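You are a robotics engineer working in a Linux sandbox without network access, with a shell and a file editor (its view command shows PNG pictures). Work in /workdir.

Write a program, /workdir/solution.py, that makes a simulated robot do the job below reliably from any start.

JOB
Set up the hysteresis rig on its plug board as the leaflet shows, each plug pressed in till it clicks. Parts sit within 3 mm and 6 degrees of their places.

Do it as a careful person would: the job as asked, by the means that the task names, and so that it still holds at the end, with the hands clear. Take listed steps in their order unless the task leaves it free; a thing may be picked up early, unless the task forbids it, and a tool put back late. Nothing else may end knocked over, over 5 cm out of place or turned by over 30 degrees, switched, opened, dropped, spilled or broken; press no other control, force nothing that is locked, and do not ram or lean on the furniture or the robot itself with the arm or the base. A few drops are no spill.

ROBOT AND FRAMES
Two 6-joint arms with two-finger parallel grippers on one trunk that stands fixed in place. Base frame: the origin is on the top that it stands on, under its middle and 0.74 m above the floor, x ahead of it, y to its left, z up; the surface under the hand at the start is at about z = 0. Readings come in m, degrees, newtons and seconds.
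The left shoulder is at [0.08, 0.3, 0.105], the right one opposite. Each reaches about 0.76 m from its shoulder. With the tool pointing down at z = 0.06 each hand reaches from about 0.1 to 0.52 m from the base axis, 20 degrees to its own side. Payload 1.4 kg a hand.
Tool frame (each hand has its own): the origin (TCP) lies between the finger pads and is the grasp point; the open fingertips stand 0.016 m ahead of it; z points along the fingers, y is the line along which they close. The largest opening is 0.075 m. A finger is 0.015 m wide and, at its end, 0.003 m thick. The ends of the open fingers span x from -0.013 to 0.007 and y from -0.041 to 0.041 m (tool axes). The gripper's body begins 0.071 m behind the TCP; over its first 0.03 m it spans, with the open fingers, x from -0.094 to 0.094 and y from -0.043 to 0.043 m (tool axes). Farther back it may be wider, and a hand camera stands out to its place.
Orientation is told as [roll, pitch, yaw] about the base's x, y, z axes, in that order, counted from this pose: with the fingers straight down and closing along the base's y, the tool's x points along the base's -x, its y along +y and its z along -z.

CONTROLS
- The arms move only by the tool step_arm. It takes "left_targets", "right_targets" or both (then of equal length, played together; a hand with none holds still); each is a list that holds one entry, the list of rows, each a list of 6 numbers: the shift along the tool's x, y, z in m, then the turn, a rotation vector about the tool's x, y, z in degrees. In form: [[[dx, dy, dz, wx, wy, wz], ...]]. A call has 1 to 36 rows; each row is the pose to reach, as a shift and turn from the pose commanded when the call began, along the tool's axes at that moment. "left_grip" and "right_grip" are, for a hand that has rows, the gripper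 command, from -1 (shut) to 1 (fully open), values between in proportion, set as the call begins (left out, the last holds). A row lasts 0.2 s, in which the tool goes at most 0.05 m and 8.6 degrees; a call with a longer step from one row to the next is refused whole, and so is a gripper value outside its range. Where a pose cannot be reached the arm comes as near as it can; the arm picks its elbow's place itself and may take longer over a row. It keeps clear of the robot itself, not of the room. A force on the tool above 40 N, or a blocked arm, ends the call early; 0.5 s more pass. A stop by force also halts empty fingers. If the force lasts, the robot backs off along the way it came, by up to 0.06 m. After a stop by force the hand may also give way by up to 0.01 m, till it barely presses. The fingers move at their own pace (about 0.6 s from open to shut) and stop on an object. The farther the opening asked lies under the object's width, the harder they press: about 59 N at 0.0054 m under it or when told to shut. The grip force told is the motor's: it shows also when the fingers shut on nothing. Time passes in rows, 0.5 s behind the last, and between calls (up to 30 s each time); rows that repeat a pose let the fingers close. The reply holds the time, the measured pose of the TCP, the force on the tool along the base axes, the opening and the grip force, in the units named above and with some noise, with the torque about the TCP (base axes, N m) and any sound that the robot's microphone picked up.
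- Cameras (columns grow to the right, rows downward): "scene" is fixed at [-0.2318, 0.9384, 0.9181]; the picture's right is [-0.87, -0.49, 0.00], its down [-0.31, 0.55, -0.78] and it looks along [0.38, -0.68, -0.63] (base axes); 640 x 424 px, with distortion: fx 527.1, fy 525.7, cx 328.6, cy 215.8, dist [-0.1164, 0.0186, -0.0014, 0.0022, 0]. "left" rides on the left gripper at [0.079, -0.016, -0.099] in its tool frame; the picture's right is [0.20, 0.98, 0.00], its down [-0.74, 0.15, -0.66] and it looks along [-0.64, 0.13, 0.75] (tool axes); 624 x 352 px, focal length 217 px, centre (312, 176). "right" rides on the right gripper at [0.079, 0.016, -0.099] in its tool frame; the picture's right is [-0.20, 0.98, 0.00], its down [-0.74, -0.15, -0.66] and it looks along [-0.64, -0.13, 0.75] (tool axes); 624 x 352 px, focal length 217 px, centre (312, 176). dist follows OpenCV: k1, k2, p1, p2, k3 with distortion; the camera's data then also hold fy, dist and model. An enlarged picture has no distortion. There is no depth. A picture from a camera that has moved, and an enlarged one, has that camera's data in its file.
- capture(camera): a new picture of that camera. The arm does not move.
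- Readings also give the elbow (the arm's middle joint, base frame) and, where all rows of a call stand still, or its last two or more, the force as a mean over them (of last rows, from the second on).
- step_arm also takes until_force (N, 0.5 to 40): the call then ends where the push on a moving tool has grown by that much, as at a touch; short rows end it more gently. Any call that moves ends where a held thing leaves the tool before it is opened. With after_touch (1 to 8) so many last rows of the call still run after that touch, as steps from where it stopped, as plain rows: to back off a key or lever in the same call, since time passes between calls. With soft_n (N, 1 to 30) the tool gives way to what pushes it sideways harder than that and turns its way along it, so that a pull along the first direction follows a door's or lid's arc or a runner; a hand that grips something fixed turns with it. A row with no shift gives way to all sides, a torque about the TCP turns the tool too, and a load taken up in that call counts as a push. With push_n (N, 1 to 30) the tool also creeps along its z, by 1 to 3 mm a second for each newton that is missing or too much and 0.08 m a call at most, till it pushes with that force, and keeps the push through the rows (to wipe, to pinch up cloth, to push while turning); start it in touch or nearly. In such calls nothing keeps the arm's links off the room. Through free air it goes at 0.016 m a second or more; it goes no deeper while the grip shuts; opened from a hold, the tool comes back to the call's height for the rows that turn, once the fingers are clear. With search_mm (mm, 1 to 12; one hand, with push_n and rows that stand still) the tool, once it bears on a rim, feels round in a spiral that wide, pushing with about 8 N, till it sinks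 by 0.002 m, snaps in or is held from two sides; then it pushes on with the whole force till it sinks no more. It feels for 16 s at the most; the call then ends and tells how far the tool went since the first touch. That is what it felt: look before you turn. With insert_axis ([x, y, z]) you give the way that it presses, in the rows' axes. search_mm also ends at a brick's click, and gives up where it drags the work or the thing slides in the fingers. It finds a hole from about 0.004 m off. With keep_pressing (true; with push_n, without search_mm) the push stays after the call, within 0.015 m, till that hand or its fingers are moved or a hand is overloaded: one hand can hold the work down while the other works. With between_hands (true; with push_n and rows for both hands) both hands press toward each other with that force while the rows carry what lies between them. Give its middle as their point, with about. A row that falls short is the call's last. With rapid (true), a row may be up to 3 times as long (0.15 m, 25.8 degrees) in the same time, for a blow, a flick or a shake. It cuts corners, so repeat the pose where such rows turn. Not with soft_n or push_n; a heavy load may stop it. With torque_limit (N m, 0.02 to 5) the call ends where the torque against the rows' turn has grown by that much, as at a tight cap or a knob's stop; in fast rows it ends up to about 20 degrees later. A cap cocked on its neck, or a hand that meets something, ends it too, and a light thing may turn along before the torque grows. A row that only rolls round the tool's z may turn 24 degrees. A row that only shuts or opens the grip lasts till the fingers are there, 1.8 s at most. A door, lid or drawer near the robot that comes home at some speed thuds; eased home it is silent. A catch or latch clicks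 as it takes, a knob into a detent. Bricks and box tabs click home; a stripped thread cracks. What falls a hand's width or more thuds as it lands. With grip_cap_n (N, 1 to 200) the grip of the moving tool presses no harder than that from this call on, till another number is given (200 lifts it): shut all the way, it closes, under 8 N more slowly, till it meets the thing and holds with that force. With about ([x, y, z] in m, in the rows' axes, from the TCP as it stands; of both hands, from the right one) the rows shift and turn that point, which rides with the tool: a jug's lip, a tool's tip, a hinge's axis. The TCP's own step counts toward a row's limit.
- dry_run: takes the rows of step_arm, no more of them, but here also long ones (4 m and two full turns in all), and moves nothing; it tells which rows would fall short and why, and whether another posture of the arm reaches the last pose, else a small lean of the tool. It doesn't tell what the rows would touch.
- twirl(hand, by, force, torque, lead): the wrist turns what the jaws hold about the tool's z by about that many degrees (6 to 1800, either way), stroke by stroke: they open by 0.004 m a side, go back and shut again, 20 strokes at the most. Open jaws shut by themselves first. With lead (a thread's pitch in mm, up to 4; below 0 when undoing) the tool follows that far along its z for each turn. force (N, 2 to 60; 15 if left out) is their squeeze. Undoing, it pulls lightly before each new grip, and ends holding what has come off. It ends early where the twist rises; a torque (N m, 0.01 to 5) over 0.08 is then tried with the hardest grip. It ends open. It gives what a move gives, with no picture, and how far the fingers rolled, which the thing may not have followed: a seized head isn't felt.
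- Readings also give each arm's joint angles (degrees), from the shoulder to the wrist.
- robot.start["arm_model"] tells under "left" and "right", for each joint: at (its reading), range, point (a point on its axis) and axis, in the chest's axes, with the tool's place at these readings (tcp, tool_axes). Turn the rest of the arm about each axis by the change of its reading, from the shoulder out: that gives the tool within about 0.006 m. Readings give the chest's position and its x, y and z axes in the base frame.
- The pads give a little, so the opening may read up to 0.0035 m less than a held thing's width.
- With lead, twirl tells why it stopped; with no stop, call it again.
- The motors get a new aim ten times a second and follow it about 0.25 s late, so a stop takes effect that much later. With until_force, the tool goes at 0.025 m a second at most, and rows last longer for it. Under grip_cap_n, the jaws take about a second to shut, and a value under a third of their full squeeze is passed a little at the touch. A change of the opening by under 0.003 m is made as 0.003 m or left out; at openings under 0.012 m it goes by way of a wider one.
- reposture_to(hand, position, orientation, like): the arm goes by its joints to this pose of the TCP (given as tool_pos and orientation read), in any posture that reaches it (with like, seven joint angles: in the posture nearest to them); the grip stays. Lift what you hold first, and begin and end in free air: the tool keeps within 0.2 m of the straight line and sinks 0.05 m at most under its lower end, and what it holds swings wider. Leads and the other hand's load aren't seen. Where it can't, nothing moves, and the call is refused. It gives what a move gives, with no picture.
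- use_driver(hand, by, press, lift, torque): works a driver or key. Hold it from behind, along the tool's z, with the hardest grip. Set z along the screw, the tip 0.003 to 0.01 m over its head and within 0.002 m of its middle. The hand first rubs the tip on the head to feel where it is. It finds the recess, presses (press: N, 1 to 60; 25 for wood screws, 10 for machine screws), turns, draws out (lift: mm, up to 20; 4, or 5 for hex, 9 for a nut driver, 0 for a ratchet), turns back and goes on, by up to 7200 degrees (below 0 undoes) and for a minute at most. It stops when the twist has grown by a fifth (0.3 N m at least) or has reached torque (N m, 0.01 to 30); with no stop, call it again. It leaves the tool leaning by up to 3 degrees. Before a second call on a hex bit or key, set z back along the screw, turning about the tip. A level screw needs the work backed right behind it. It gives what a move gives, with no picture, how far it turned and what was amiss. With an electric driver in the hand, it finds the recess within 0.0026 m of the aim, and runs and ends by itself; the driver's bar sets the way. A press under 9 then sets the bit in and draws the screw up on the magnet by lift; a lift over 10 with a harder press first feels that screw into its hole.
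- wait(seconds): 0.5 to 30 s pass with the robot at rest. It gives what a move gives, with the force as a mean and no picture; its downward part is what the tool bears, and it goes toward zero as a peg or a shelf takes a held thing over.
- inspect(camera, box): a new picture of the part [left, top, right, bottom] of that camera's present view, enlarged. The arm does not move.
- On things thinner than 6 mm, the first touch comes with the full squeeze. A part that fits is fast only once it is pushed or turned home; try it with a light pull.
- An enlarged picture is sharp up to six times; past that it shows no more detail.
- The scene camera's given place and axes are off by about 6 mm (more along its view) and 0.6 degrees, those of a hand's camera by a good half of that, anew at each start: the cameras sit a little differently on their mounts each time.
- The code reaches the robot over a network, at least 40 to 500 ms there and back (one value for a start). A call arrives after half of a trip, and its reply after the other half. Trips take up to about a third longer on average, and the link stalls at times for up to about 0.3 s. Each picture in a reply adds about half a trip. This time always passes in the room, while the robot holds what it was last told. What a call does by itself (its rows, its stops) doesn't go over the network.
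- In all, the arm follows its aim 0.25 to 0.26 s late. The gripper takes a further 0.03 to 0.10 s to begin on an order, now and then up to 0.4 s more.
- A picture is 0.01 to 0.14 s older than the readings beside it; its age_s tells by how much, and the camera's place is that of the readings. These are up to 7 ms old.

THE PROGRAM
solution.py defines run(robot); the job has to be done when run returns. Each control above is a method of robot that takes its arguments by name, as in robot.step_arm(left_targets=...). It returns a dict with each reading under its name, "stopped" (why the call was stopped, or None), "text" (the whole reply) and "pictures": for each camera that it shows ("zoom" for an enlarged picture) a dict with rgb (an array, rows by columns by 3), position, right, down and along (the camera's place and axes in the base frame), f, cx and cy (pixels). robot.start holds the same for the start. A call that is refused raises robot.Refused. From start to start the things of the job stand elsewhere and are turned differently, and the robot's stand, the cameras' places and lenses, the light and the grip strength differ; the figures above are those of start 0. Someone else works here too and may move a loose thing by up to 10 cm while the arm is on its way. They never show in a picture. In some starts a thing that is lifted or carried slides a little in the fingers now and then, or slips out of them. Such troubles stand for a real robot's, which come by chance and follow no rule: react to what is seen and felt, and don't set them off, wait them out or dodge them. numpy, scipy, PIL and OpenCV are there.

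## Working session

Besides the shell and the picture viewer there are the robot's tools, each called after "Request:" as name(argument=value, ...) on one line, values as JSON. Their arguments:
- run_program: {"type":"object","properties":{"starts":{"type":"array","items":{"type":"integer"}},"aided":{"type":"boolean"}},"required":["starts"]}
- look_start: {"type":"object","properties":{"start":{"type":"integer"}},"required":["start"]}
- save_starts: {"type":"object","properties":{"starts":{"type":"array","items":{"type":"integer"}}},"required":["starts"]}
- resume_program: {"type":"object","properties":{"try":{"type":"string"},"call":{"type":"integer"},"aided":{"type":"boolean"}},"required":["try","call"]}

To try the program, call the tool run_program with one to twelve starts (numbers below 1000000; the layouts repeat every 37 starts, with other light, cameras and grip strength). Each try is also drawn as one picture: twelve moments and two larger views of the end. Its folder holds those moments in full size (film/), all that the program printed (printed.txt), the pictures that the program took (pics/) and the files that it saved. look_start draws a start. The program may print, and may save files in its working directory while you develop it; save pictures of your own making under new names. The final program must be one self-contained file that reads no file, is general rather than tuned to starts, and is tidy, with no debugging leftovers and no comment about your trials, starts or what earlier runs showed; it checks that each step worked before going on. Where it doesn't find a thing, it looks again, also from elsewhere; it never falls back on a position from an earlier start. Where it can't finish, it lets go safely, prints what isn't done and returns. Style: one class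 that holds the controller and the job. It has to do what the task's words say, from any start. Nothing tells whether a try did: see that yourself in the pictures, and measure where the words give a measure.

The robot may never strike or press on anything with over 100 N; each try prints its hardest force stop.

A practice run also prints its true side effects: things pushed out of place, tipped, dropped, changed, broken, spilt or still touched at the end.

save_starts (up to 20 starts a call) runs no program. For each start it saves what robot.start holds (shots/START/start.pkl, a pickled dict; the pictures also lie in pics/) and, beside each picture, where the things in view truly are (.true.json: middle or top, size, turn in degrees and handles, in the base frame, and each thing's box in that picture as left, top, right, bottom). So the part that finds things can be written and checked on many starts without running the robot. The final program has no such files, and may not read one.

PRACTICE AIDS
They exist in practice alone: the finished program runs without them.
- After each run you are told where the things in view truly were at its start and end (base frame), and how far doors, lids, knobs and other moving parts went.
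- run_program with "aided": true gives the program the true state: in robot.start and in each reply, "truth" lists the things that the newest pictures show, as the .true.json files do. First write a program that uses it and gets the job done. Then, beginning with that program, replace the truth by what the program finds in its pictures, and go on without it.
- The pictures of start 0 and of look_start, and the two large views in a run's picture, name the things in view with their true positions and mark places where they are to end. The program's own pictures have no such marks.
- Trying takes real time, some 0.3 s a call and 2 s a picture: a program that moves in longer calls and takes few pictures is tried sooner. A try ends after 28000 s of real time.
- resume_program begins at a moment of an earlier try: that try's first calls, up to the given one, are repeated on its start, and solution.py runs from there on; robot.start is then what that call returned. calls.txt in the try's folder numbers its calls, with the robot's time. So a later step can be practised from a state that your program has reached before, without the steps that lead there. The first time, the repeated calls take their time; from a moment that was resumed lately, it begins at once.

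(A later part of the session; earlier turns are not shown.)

```bash
cd /workdir; ls; ls runs | tail -30; wc -l src/*.py; cat dev/build.sh
```

```text
data
dev
old
pics
runs
shots
solution.py
src
start0
viz
043_start28
043_start29
043_start30
043_start31
043_start32
043_start33
043_start34
043_start35
043_start36
044_start26
044_start27
044_start32
044_start34
045_start1
046_start1
046_start2
046_start3
047_start101
047_start54
047_start63
047_start64
047_start65
047_start66
047_start68
047_start69
047_start71
047_start72
047_start88
047_start95
048_start66
   143 src/a_geom.py
   213 src/b_shapes.py
   237 src/c_vision.py
    61 src/d_calib.py
   295 src/e_find.py
   336 src/f_plan.py
   895 src/g_rig.py
  2180 total
#!/bin/bash
# usage: build.sh debug [STOP_AT] | final | files...
cd /workdir
if [ "$1" = debug ]; then cat src/[a-g]_*.py dev/dbg.py | sed "s/^STOP_AT = .*/STOP_AT = ${2:-4}/;s/^FIRST_STEP = .*/FIRST_STEP = ${3:-0}/" > solution.py
elif [ "$1" = final ]; then cat src/[a-g]_*.py | sed '/#D$/d' > solution.py
else cat "$@" > solution.py; fi
python -c "import ast;ast.parse(open('solution.py').read())"; python -m pyflakes solution.py 2>/dev/null | head
```

```bash
cd /workdir; cat src/g_rig.py | head -520
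```

```text
# ---------------------------------------------------------------- the robot at work

# Joint angles of the right arm; the left arm mirrors them.
PARK = (-40, -15, 105, 80, 0, 0)
SURVEY = [(-35, -9, 93, 80, -17, 7), (-7, -16, 95, 77, 14, 78), (2, 13, 80, 74, 36, 99), (42, -8, 102, 79, 20, 107),
          (52, -13, 100, 77, -5, -32), (30, -31, 128, 25, 44, -93), (49, 1, 86, 79, 11, -87), (-37, 5, 88, 82, -45, -83),
          (0, 8, 107, 80, -39, -34)]
SURVEY_CHANGE = (5, 0, 0, 0, 0, 8)  # Each further survey looks from somewhat other places.
MIRROR = {"right": np.ones(6), "left": np.array([-1, 1, 1, 1, -1, -1])}
PLAY = np.array([0.6, 0, 0, 0.5, 1, 1.2])
WIDEST, LOOKING = 0.075, 0.019
BLOCKED = 3.6 * MM  # A lag beyond what the joints' friction makes.
PROUD = 2.4 * MM  # How high a plug stands in its socket before it clicks.
CORE_SEAT = shift(0, CRADLE_Y * MM, BOARD_TOP * MM)
# The leaflet's steps: the parts of each and their places on the board.
STEPS = [[(kind, shift(x * MM, y * MM, BOARD_TOP * MM)) for kind in kinds for x, y in SOCKETS[kind]]
         for kinds in (("link",), ("white", "yellow", "orange", "green"))]
STEPS += [[("core", CORE_SEAT)], *([(kind, CORE_SEAT @ shift(x * MM, 0, 0.04))] for kind, x in COILS.items()),
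          [("yoke", CORE_SEAT @ shift(z=0.07))]]
NAMES = {"link": "link plug", "white": "fuse plug", "yellow": "yellow resistor plug", "orange": "orange resistor plug",
         "green": "capacitor plug", "core": "ferrite core", "red": "red coil", "blue": "blue coil", "yoke": "ferrite yoke"}
MOST_TROUBLES, MOST_TRANSFERS, MOST_DABS, MOST_TIPS = 14, 80, 12, 6


class HysteresisRig:
    """The controller of both arms and the job. Whatever goes wrong raises an error and leads to a new survey."""

    def __init__(self, robot):
        self.robot, self.rng = robot, np.random.default_rng(0)
        self.held, self.way_out, self.stations, self.shunned, self.clicked = None, {}, {}, [], False
        self.lens = {hand: robot.start["pictures"][hand] for hand in HANDS}
        self.read, self.joints, self.width, self.mounts, self.zero = {}, {}, {}, {}, dict.fromkeys(HANDS, 0)
        self.note(robot.start)
        for hand in HANDS:
            # The tool's readings lie a steady bit beside the cameras' places, and are brought in line with them.
            self.mounts[hand] = inverse(self.read[hand]) @ self.camera_pose(self.lens[hand])
            self.zero[hand] = self.read[hand][:3, :3] @ (self.mounts[hand][:3, 3] - CAMERA_PLACE[hand])
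            self.mounts[hand][:3, 3] = CAMERA_PLACE[hand]
        self.note(robot.start)
        self.aim, self.aim_known = dict(self.read), dict.fromkeys(HANDS, True)
        self.errors = np.zeros(ERROR_COUNT)
        self.arms = {hand: arm_errors(self.errors, hand) for hand in HANDS}
        self.cast, self.slabs, self.parts, self.parked, self.cloth = {}, {}, [], {}, np.zeros(MAP_SIZE, np.float32)
        self.steps = [[Record(kind=kind, pose=pose, part=None, home=False, pokes=0) for kind, pose in step] for step in STEPS]

    # ------------------------------------------------------------ moving

    def note(self, reply):
        self.reply = reply
        self.clicked |= "snap" in reply["text"]
        for hand in HANDS:
            pose = shift(*np.array(reply[hand + "_tool_pos"]) + self.zero[hand])
            pose[:3, :3] = Rotation.from_euler("xyz", reply[hand + "_orientation"], degrees=True).as_matrix() @ DOWN[:3, :3]
            self.read[hand], self.joints[hand], self.width[hand] = pose, backward(hand, pose), reply[hand + "_grip_width"]

    def tool(self, hand):
        return true_tool(self.arms[hand], self.joints[hand])

    def lag(self, hand):
        """How far the tool is above the pose that it was sent to: it grows as the tool presses on something."""
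        return self.read[hand][2, 3] - self.aim[hand][2, 3]

    def play(self, hand, rows, touching=False, **options):
        """Sends the arm through rows of joint angles and keeps track of the pose that it was last sent to."""
        if joint_room(np.array(rows)).min() < -1:
            raise RuntimeError("a pose is out of reach")
        poses = forward(hand, np.array(rows))
        for first in range(0, len(poses), 36):
            steps = [twist_of(inverse(self.aim[hand]) @ pose) / (1, 1, 1, DEG, DEG, DEG) for pose in poses[first:first + 36]]
            self.note(self.robot.step_arm(**{hand + "_targets": [np.array(steps).tolist()]}, **options))
            self.aim[hand] = poses[first:first + 36][-1]
            self.trace_move(hand, len(steps), touching, options)  #D
            miss = twist_of(inverse(self.aim[hand]) @ self.read[hand])
            allowed = np.inf if touching or not self.aim_known[hand] else 0.015
            if self.reply["stopped"] or np.linalg.norm(miss[:3]) > (4 * MM if "out of reach" in self.reply["text"] else allowed):
                # A hand that presses reads far from where it was sent to, even where that was not quite reached.
                if self.reply["stopped"] or not touching:
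                    self.aim[hand] = self.read[hand]
                self.aim_known[hand] = False
                raise RuntimeError(self.reply["stopped"] or "the arm fell short")
        if not touching:
            self.aim[hand] = self.aim[hand] @ pose_of(miss * (0.3 if self.aim_known[hand] else 1))
            self.aim_known[hand] = True

    def follow(self, hand, waypoints, pace=0.04, **options):
        """Moves through joint waypoints, slowly at both ends."""
        waypoints = [backward(hand, self.aim[hand]), *waypoints]
        if not np.isfinite(waypoints).all():
            raise RuntimeError("a pose is out of reach")
        dense = np.concatenate([np.linspace(a, b, 25) for a, b in zip(waypoints, waypoints[1:])])
        poses = forward(hand, dense)
        way = np.r_[0, np.cumsum([max(distance, angle * 0.005) + 1e-7 for distance, angle in map(apart, poses, poses[1:])])]
        speed = np.minimum(min(pace, 0.038), 0.008 + 0.5 * np.minimum(way, way[-1] - way))
        clock = np.r_[0, np.cumsum(np.diff(way) / np.maximum(speed[1:], speed[:-1]))]
        ticks = np.linspace(0, clock[-1], int(clock[-1]) + 2)[1:]
        rows = np.stack([np.interp(ticks, clock, column) for column in dense.T], 1)
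        self.play(hand, [*rows, rows[-1]], **options)

    def line(self, hand, tool, pace=0.02, **options):
        """Moves the tool straight to a pose."""
        start = true_tool(self.arms[hand], backward(hand, self.aim[hand]))
        twist = twist_of(inverse(start) @ tool)
        tools = np.array([start @ pose_of(twist * share) for share in (0.25, 0.5, 0.75, 1)])
        self.follow(hand, joints_for(self.arms[hand], tools), pace, **options)

    def ease_to(self, hand, tool, touching=False):
        """Comes down to a pose with every joint turning one way, so that its play always lies on the same side."""
        joints, above = joints_for(self.arms[hand], np.array([tool, shift(z=6 * MM) @ tool]))
        start = above + np.where(above - joints > -0.1, PLAY, -PLAY)
        now = backward(hand, self.aim[hand])
        lead = np.linspace(now, start, 2 + int(np.nan_to_num(abs(start - now)).max() / 3.5))[1:]
        self.play(hand, [*lead, start, (start + joints) / 2, joints, joints], touching)

    def bear(self, hand, tool, force):
        """Bears down at a pose with about so many newtons; every joint is sent ahead by what it will yield."""
        joints = pushing(hand, joints_for(self.arms[hand], shift(z=-force * FLEX) @ tool), np.array([0, 0, -force]))
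        if body_room(hand, joints[None], gripper_points(hand, self.width[hand]))[0] > 5 * MM:
            self.follow(hand, [joints], 0.006, touching=True)

    def set_fingers(self, hand, opening, touching=True):
        self.play(hand, [backward(hand, self.aim[hand])], touching, **self.grip(hand, opening))

    @staticmethod
    def grip(hand, opening):
        return {hand + "_grip": float(np.clip(2 * opening / WIDEST - 1, -1, 1))}

    def heights(self, without=None, more=()):
        """The height map of everything that is known to stand on the table."""
        slabs = {name: pose for name, pose in self.slabs.items() if name != "leaflet"}
        leaflet = leaflet_solids(self.slabs["leaflet"]) if "leaflet" in self.slabs else []
        fixtures = placed(FIXTURES, self.arms["left"].stand)
        return height_map([*fixtures, *leaflet, *solids_of(slabs, self.standing(without)), *more])

    def standing(self, without=None):
        return [part for part in self.parts if part is not without and not (self.held and part is self.held.part)]

    def holds(self, hand):
        return self.held is not None and self.held.hand == hand

    def tool_points(self, hand, opening):
        """Points on the gripper and on what it holds."""
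        if self.holds(hand):
            load = carry(inverse(self.held.grasp), SHAPES[self.held.part.kind].outline)
            return np.r_[gripper_points(hand, self.width[hand]), load]
        return gripper_points(hand, opening)

    def travel(self, hand, joints, opening=LOOKING):
        """Goes round or over everything to these joint angles; the other arm is parked first."""
        other = OTHER[hand]
        if not np.allclose(joints, PARK * MIRROR[hand]):
            self.park(other)
        heights = self.heights(more=arm_solids(self.arms[other], self.joints[other], self.width[other]))
        near_map, points = widened(heights, MM) - 2 * MM, self.tool_points(hand, opening)
        here = arm_points(self.arms[hand], self.joints[hand], points)
        for margin, cloth, shaft in ((0.02, 1, 0), (0.008, 0.5, 0), (0.005, 0, 0), (0.005, 0, 0.008), (0.003, 0, 0.025)):
            far_map = widened(np.maximum(heights, cloth * self.cloth), margin)
            maps = (vacated(each, here, shaft) for each in (near_map, far_map))
            path = route(*maps, self.arms[hand], self.joints[hand], joints, points, self.rng)
            if path:
                return self.follow(hand, path, 2 * margin, **({} if self.holds(hand) else self.grip(hand, opening)))
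        raise RuntimeError("there is no free way")

    def park(self, hand):
        if abs(self.joints[hand] - PARK * MIRROR[hand]).max() > 4:
            self.travel(hand, PARK * MIRROR[hand])

    def leave(self, hand):
        """Takes the hand out of a tight place by the way that was kept free for it."""
        if hand in self.way_out:
            self.line(hand, self.way_out.pop(hand))

    # ------------------------------------------------------------ looking

    @staticmethod
    def camera_pose(picture):
        u, _, v = np.linalg.svd(np.c_[picture["right"], picture["down"], picture["along"]])
        pose = shift(*picture["position"])
        pose[:3, :3] = u @ v
        return pose

    def mount(self, hand):
        return self.mounts[hand] @ self.arms[hand].mount

    def picture(self, hand, box=None):
        """A view from the hand's camera, enlarged to the box if one is given."""
        reply = self.robot.inspect(camera=hand, box=box) if box else self.robot.capture(camera=hand)
        picture = reply["pictures"]["zoom" if box else hand]
        self.clicked |= "snap" in reply["text"]
        self.read[hand] = self.camera_pose(picture) @ inverse(self.mounts[hand])
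        self.joints[hand] = backward(hand, self.read[hand])
        view = Record(hand=hand, joints=self.joints[hand], rgb=picture["rgb"], f=picture["f"], whole=not box,
                      centre=np.array([picture["cx"], picture["cy"]]) - 0.5, carried=gripper_solids(self.width[hand]),
                      image=cv2.GaussianBlur(picture["rgb"], (0, 0), 0.6), blurred=cv2.GaussianBlur(picture["rgb"], (0, 0), 1.8))
        self.set_pose(view)
        self.trace_view(view)  #D
        return view

    def set_pose(self, view):
        tool = true_tool(self.arms[view.hand], view.joints)
        view.pose, view.obstacles = tool @ self.mount(view.hand), placed(view.carried, tool)

    def prepare(self, view, margin):
        """Labels the view's colours, leaving out the hand."""
        view.labels = labelled(view.rgb, self.cast[view.hand])
        paint(view, view.obstacles, margin)
        view.pale = np.where(view.labels == LABEL["dark"], labelled(view.rgb, self.cast[view.hand], 2), view.labels)
        return view

    def look(self, hand, point, size):
        """An enlarged view that takes in so many metres round the point."""
        lens = self.lens[hand]
        whole = np.array(lens["rgb"].shape[1::-1])
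        x, y, z = carry(inverse(self.tool(hand) @ self.mount(hand)), point[None])[0]
        extent = whole * np.clip(size * lens["f"] / z / whole[1], 1 / 6, 1)
        corner = np.clip(np.array([x, y]) / z * lens["f"] + (lens["cx"], lens["cy"]) - extent / 2, 0, whole - extent)
        return self.prepare(self.picture(hand, np.r_[corner, corner + extent].round().astype(int).tolist()), MM)

    def with_load(self, view):
        """The view with what the hand holds counted as a part of the hand."""
        if self.holds(view.hand):
            view.carried = view.carried + placed(SHAPES[self.held.part.kind].solids, inverse(self.held.grasp))
            self.set_pose(view)
        return view

    def look_around(self, point, count, size=0.14):
        """Near views of a point from different sides."""
        far_map, solids = widened(np.maximum(self.heights(), self.cloth), 0.025), solids_of(self.slabs, self.standing())
        choices = {hand: viewpoints(far_map, self.arms[hand], self.mount(hand), point, solids,
                                    self.tool_points(hand, LOOKING), self.rng) for hand in HANDS}
        hand = max(HANDS, key=lambda hand: len(choices[hand][0]))
        joints, eyes = choices[hand]
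        views = []
        for index in spread_out(eyes, min(count, len(eyes))) if len(eyes) else ():
            self.travel(hand, joints[index])
            views.append(self.prepare(self.with_load(self.look(hand, point, size)), 3 * MM))
        return views

    def survey(self):
        """Looks over the whole table with both hands, and learns from it where everything is, the hands included."""
        views = []
        for hand in HANDS:
            self.park(hand)
        for hand in HANDS:
            width, height = self.lens[hand]["rgb"].shape[1::-1]
            poses, heights = SURVEY * MIRROR[hand], widened(self.heights(), 0.012)
            if hand in self.cast:
                poses = poses + self.rng.uniform(-1, 1, poses.shape) * SURVEY_CHANGE
            for joints in poses[arm_is_clear(heights, self.arms[hand], poses, self.tool_points(hand, LOOKING))]:
                self.travel(hand, joints)
                boxes = [0, 0, width // 2, height // 2], [width // 2, 0, width, height // 2], None
                views += [self.with_load(self.picture(hand, box)) for box in boxes]
            if hand not in self.cast:
                self.cast[hand] = colour_cast([view for view in views if view.hand == hand])
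        self.locate_slabs([self.prepare(view, 3 * MM) for view in views])
< truncated lines 255-287 >
...     return found

        boards, trials = guesses("board", [shift(z=BOARD_TOP * MM)], range(0, 180, 6), 1)[:3], []
        for nudge, guess, way in itertools.product(NUDGES, boards, (0, 180)):
            pose = guess @ shift(*nudge) @ turn(2, way)
            seen = sightings("board", pose, (25, 15, 8, 4, 2, 1), stiffness(20, 4))
            trials.append((sum(sighting.weight for sighting in seen), pose, seen))
            if trials[-1][0] > 600:
                break
        _, board, seen = max(trials, key=lambda trial: trial[0])
        slabs = learn({"board": board}, seen)
        slabs = learn(slabs, sightings("board", slabs["board"], (12, 7, 4, 2, 1), stiffness(10, 2)))
        woods = sorted(guesses("block", [shift(z=0.014)], range(0, 180, 4), 2)[:2], key=lambda pose: pose[1, 3])
        slabs.update(block=shift(z=0.006) @ woods[0], tray=shift(z=0.006) @ woods[1])
        for reaches, prior in (((12, 7, 4, 2, 1), stiffness(8, 1.5)), ((5, 3, 2, 1), stiffness(4, 0.7))):
            slabs = learn(slabs, sum((sightings(name, pose, reaches, prior) for name, pose in slabs.items()), []))
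        leaning = [shift(x=x) @ turn(2, -90) @ turn(0, 60) @ shift(y=0.1525) for x in np.arange(0.38, 0.6, 0.015)]
        fits = [fit(wholes, SHAPES["leaflet"], pose, stiffness(20, 2), (20, 12, 6, 3, 2))
                for pose in guesses("leaflet", leaning, [0], 1)[:8]]
        slabs["leaflet"] = max(fits, key=lambda found: found.score).pose
        for name, pose in slabs.items():
            self.move_slab(name, pose)

    def move_slab(self, name, pose):
        """Notes a slab's new place; what is seated in it goes along."""
        for part in self.parts:
            if part.on == name:
                part.pose = pose @ inverse(self.slabs[name]) @ part.pose
        self.slabs[name] = pose

    def goals(self):
        return [goal for step in self.steps for goal in step]

    def locate_parts(self, views):
        """Finds the parts that are not yet in place; if one is doubtful or missing, it looks again from elsewhere."""
        self.check_goals(views)
        known = [goal.part for goal in self.goals() if goal.part]
        former = [part for part in self.standing() if all(part is not other for other in known)]
        if self.held:
            self.held.part.pose = shift(z=1)
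            known.append(self.held.part)
        for looks_left in (2, 1, 0):
            colours = colour_map(views, self.slabs, known)
            found = find_parts(views, colours, self.slabs, known, former, self.rng)
            for part in found:
                part.pose = part.pose if part.on else settled(part.kind, part.pose, self.slabs)
            self.parts = known + found
            self.cloth = cloth_heights(colours, solids_of(self.slabs, self.parts))
            self.trace_parts()  #D
            known = known + [part for part in found if part.merit > SURE]
            former = [part for part in found if part.merit <= SURE]
            missing = [kind for kind, count in PART_COUNTS.items() if sum(part.kind == kind for part in self.parts) < count]
            if not (former or missing) or not looks_left:
                break
            points = [middle_of(part) for part in former]
            points += [spot for kind in missing for spot in spots(colours, kind, solids_of(self.slabs, self.parts))[:2]]
            for point in points[:4]:
                views = views + self.look_around(point, 3)
            for point in self.rng.choice(colours.points, 2, p=colours.unseen) if missing else ():
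                views = views + self.look_around(point, 2, 0.3)
        for part in self.loose_parts():
            self.claim(part)

    def loose_parts(self):
        return [part for part in self.standing() if all(part is not goal.part for goal in self.goals())]

    def ways_round(self, goal):
        """The poses in which a part meets this goal."""
        return self.slabs["board"] @ goal.pose @ turn(2, np.arange(0, 360, 90 if goal.kind in COILS else 180))

    def claim(self, part):
        """Notes that a part is in its place if it is; a plug is home only once it has clicked."""
        plug = part.kind in SOCKETS
        for goal in self.goals():
            for pose in self.ways_round(goal) if goal.kind == part.kind and not goal.part else ():
                miss = inverse(pose) @ part.pose
                distance, angle = apart(shift(z=np.clip(miss[2, 3], 0, 0.012 * plug)), miss)
                if distance < 2.5 * MM and angle < 5:
                    goal.part, goal.home, part.on = part, not plug, "board"

    def check_goals(self, views):
        """Takes back every goal whose part these views plainly do not show in its place."""
        for goal in self.goals():
            if goal.part:
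                obstacles = solids_of(self.slabs, self.standing(goal.part))
                share, count = colour_share(views, SHAPES[goal.kind], goal.part.pose, obstacles)
                self.trace("check", goal.kind, share=share, count=count)  #D
                if count > 12 and share < 0.3:
                    goal.part.on, goal.part, goal.home = None, None, False

    def sight_slab(self, view, name):
        """Where this view shows the board or the block; its noted place follows by half."""
        others = {other: pose for other, pose in self.slabs.items() if other != name}
        obstacles = solids_of(others, self.standing()) + self.load_solids(view.hand)
        pose = self.slabs[name]
        frame = shift(*self.tool(view.hand)[:2, 3], pose[2, 3])
        found = refit(view, SHAPES[name], pose, frame, (4, 4, 1.5), (0.5, 0.5, 1.2), obstacles, self.rng)
        self.trace_fit(view, name, pose, found, obstacles)  #D
        if found.score < 0.3 and found.count > 15:
            raise RuntimeError(f"the {name} is not where it was")
        step = twist_of(inverse(frame) @ found.pose @ inverse(pose) @ frame) * (0.5, 0.5, 0, 0, 0, 0.5)
        self.move_slab(name, frame @ pose_of(step) @ inverse(frame) @ pose)
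        return found.pose

    def load_solids(self, hand):
        return placed(SHAPES[self.held.part.kind].solids, self.tool(hand) @ inverse(self.held.grasp)) if self.holds(hand) else []

    def sight(self, hand, part, again=False):
        """Where the hand, standing close before it, sees a part; how deep it lies follows from what bears it."""
        shape, level = SHAPES[part.kind], abs(part.pose[2, :3]).max() > 0.9999
        view = self.look(hand, middle_of(part), 0.12 if part.on or part.kind not in SOCKETS else 0.09)
        change, spread = np.eye(4), ((2.5, 2.5, 0.6), (0.3, 0.3, 4)) if level else ((2.5, 2.5, 1.5), (2, 2, 4))
        if again:
            spread = np.minimum(spread[0], 1.3), np.minimum(spread[1], 2)
        if part.on:
            change = self.sight_slab(view, part.on) @ inverse(self.slabs[part.on])
            spread = (0.3, 0.3, 0.4 if part.on == "block" else 3), (0.3, 0.3, 1)
        obstacles = placed(solids_of(self.slabs, self.standing(part)), change)
        frame = change @ shift(*part.pose[:3, 3] if part.on else middle_of(part))
        found = refit(view, shape, change @ part.pose, frame, *spread, obstacles, self.rng)
        self.trace_fit(view, part.kind, change @ part.pose, found, obstacles)  #D
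        if found.count > 10 and found.score < (0.2 if again or found.share > 0.6 else 0.3):
            raise RuntimeError(f"the {NAMES[part.kind]} is not where it was")
        weigh_ends(view, part, found.pose, obstacles)
        part.pose = settled(part.kind, found.pose, self.slabs) if level and not part.on else inverse(change) @ found.pose
        return found.pose

    def sight_held(self, view):
        """Measures how the part lies in the fingers: it keeps its distance from the camera, or has slid downwards."""
        held, tool = self.held, self.tool(view.hand)
        shape, pose = SHAPES[held.part.kind], tool @ inverse(between_pads(held.grasp, held.planned))
        sight = carry(inverse(held.grasp), shape.middle[None])[0] - self.mount(view.hand)[:3, 3]
        kept, slid = (refit(view, shape, pose, tool @ turn(1, np.arctan2(axis[0], axis[2]) / DEG), *spread, [], self.rng)
                      for axis, *spread in ((sight, (1, 0.5, 0.25), (0.3, 0.4, 0.3)), (tool[2], (0.5, 0.5, 5), (0.3, 1.5, 0.3))))
        moved = np.linalg.norm(carry(slid.pose - pose, shape.middle[None]))
        found = slid if slid.merit > kept.merit + 0.12 and moved > 2 * MM else kept
        self.trace_fit(view, held.part.kind, pose, found, [], f"held({slid.merit - kept.merit:.2f})")  #D
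        if found.score < 0.15:
            raise RuntimeError(f"the {NAMES[held.part.kind]} does not show in the fingers")
        held.grasp = inverse(found.pose) @ tool
        distance, angle = apart(pose, found.pose)
        if distance > 9 * MM or angle > 10:
            raise RuntimeError(f"the {NAMES[held.part.kind]} has slid in the fingers")
        weigh_ends(view, held.part, found.pose, [])
        self.trace(" credit", value=held.part.credit)  #D
        if held.part.credit < -CERTAIN:
            flip = lookalikes(held.part.kind, np.eye(4))[0]
            held.grasp, held.planned, held.part.credit = flip @ held.grasp, flip @ held.planned, CERTAIN / 2
            raise RuntimeError(f"the {NAMES[held.part.kind]} has its pins at the other end")

    def look_at_held(self):
        hand, shape = self.held.hand, SHAPES[self.held.part.kind]
        middle = carry(self.tool(hand) @ inverse(self.held.grasp), shape.middle[None])[0]
        self.sight_held(self.look(hand, middle, 0.05 + 2 * shape.half.max()))

    # ------------------------------------------------------------ planning

    def places_for(self, part, goal, maps, count):
        """The goal in every way round, and so many places where the part could be set down on its way."""
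        places = [Record(pose=pose, on="board", goal=goal, extra=0) for pose in (self.ways_round(goal) if goal else ())]
        if count and goal and part.kind in SOCKETS:
            places += [Record(pose=seat @ turn(2, way), on=name, goal=None, extra=1)
                       for name, seat in plug_seats(self.slabs) for way in (0, 180)
                       if name == "block" and all(apart(seat, other.pose)[0] > 0.03 for other in self.standing(part))]
        if count:
            centre = self.tool(self.held.hand)[:3, 3] if self.held else middle_of(part)
            trials = [*self.stations.get(part.kind, []), *resting_places(part.kind, centre, 6 * count, self.rng)]
            places += [Record(pose=pose, on=None, goal=None, extra=0.5 + (pose[2, 3] > BOARD_TOP * MM and part.kind in SOCKETS))
                       for pose in on_free_ground(part.kind, np.maximum(maps.exact, maps.cloth), trials)[:count + 200]]
        return places

    def place_costs(self, maps, hand, kind, grasps, places, gap=FINGER_GAPS[1], strict=True):
        """The cost of each place with each grasp; sockets have to be in the camera's view, and failures are shunned.

        Plans are strict about limits, so that they still hold when the part lies a little differently in the fingers.
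        """
        poses, seated = np.array([place.pose for place in places]), np.array([place.on is not None for place in places])
        lifts = np.where(seated, ENTRY[kind] + 0.018, 0.03)
        costs = np.concatenate([handling_costs(maps, self.arms[hand], grasps, poses[i:i + 50], lifts[i:i + 50], gap, strict)
                                for i in range(0, len(poses), 50)])
        dip = camera_dip(poses, grasps)
        seeing = np.where(dip > (0.33 if strict else 0.28), 5 * np.maximum(0.62 - dip, 0), np.inf)
        costs += np.where(seated[:, None], seeing, 2.5 * np.maximum(0.45 - dip, 0))
        for failed in (tool for own, tool in self.shunned if own == hand):
            for i in np.flatnonzero(np.linalg.norm(poses[:, :3, 3] - failed[:3, 3], axis=1) < 0.09):
                tools = inverse(failed) @ poses[i] @ grasps.tool
                alike = (np.linalg.norm(tools[:, :3, 3], axis=1) < 0.02) & (np.trace(tools[:, :3, :3], axis1=1, axis2=2) > 2.85)
                costs[i] += 2 * alike
        return costs

    def maps(self, part):
        """Height maps of everything but this part, with more and more room kept round the things."""
        exact = self.heights(part)
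        return Record(exact=exact, tight=widened(exact, MM), roomy=widened(exact, 3 * MM), wide=widened(exact, 6 * MM),
                      cloth=self.cloth, parked=self.parked)

    def plan(self, part, goal, count):
        """The cheapest chain of transfers that takes a part to its goal: its cost and its first grasp."""
        maps, grasps = self.maps(part), GRASPS[part.kind]
        if not self.held:
            roomy, tight = (np.hstack([self.place_costs(maps, hand, part.kind, grasps, [part], gap)[0] for hand in HANDS])
                            for gap in FINGER_GAPS[1:])
            if tight.min() == roomy.min() == np.inf:
                return Record(cost=np.inf)
        places = self.places_for(part, goal, maps, count)
        costs = np.hstack([self.place_costs(maps, hand, part.kind, grasps, places) for hand in HANDS])
        arrived, holding = costs_to_go(costs, places)
        plan = Record(part=part, goal=goal, places=places, arrived=arrived, maps=maps)
        if self.held:
            plan.cost = self.best_place(plan)[0]
            return plan
        totals = np.minimum(roomy, tight + 0.7) + holding
        hand, index = divmod(totals.argmin(), len(grasps.tool))
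        plan.next = places[(costs[:, totals.argmin()] + arrived).argmin()]
        plan.cost, plan.hand, plan.grasp, plan.width = totals.min(), HANDS[hand], grasps.tool[index], grasps.width[index]
        return plan

    def best_place(self, plan):
        """The cheapest of the plan's places for the part as it lies in the fingers, and its cost."""
        held = self.held
        grasp = Record(outline=SHAPES[held.part.kind].outline, tool=held.grasp[None], width=np.array([held.width]),
                       cost=np.zeros(1))
        lowered = Record(**{**vars(plan.maps), "tight": plan.maps.tight - 1.5 * MM})
        roomy, tight = (self.place_costs(maps, held.hand, held.part.kind, grasp, plan.places, gap, False)[:, 0]
                        for maps, gap in zip((plan.maps, lowered), FINGER_GAPS[1:]))
        totals = np.minimum(roomy, tight + 0.7) + plan.arrived
        totals[[held.doubted and place.on is not None for place in plan.places]] = np.inf
        return totals.min(), plan.places[totals.argmin()]

    def best_plan(self, goals):
        """A plan for one of these goals, or None; those farthest from the plug block's arm come first."""
        for goal in sorted(goals, key=lambda goal: -np.linalg.norm((self.slabs["board"] @ goal.pose)[:3, 3] - arm_root("right"))):
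            parts = [part for part in ([self.held.part] if self.held else self.loose_parts()) if part.kind == goal.kind]
            best = Record(cost=np.inf)
```

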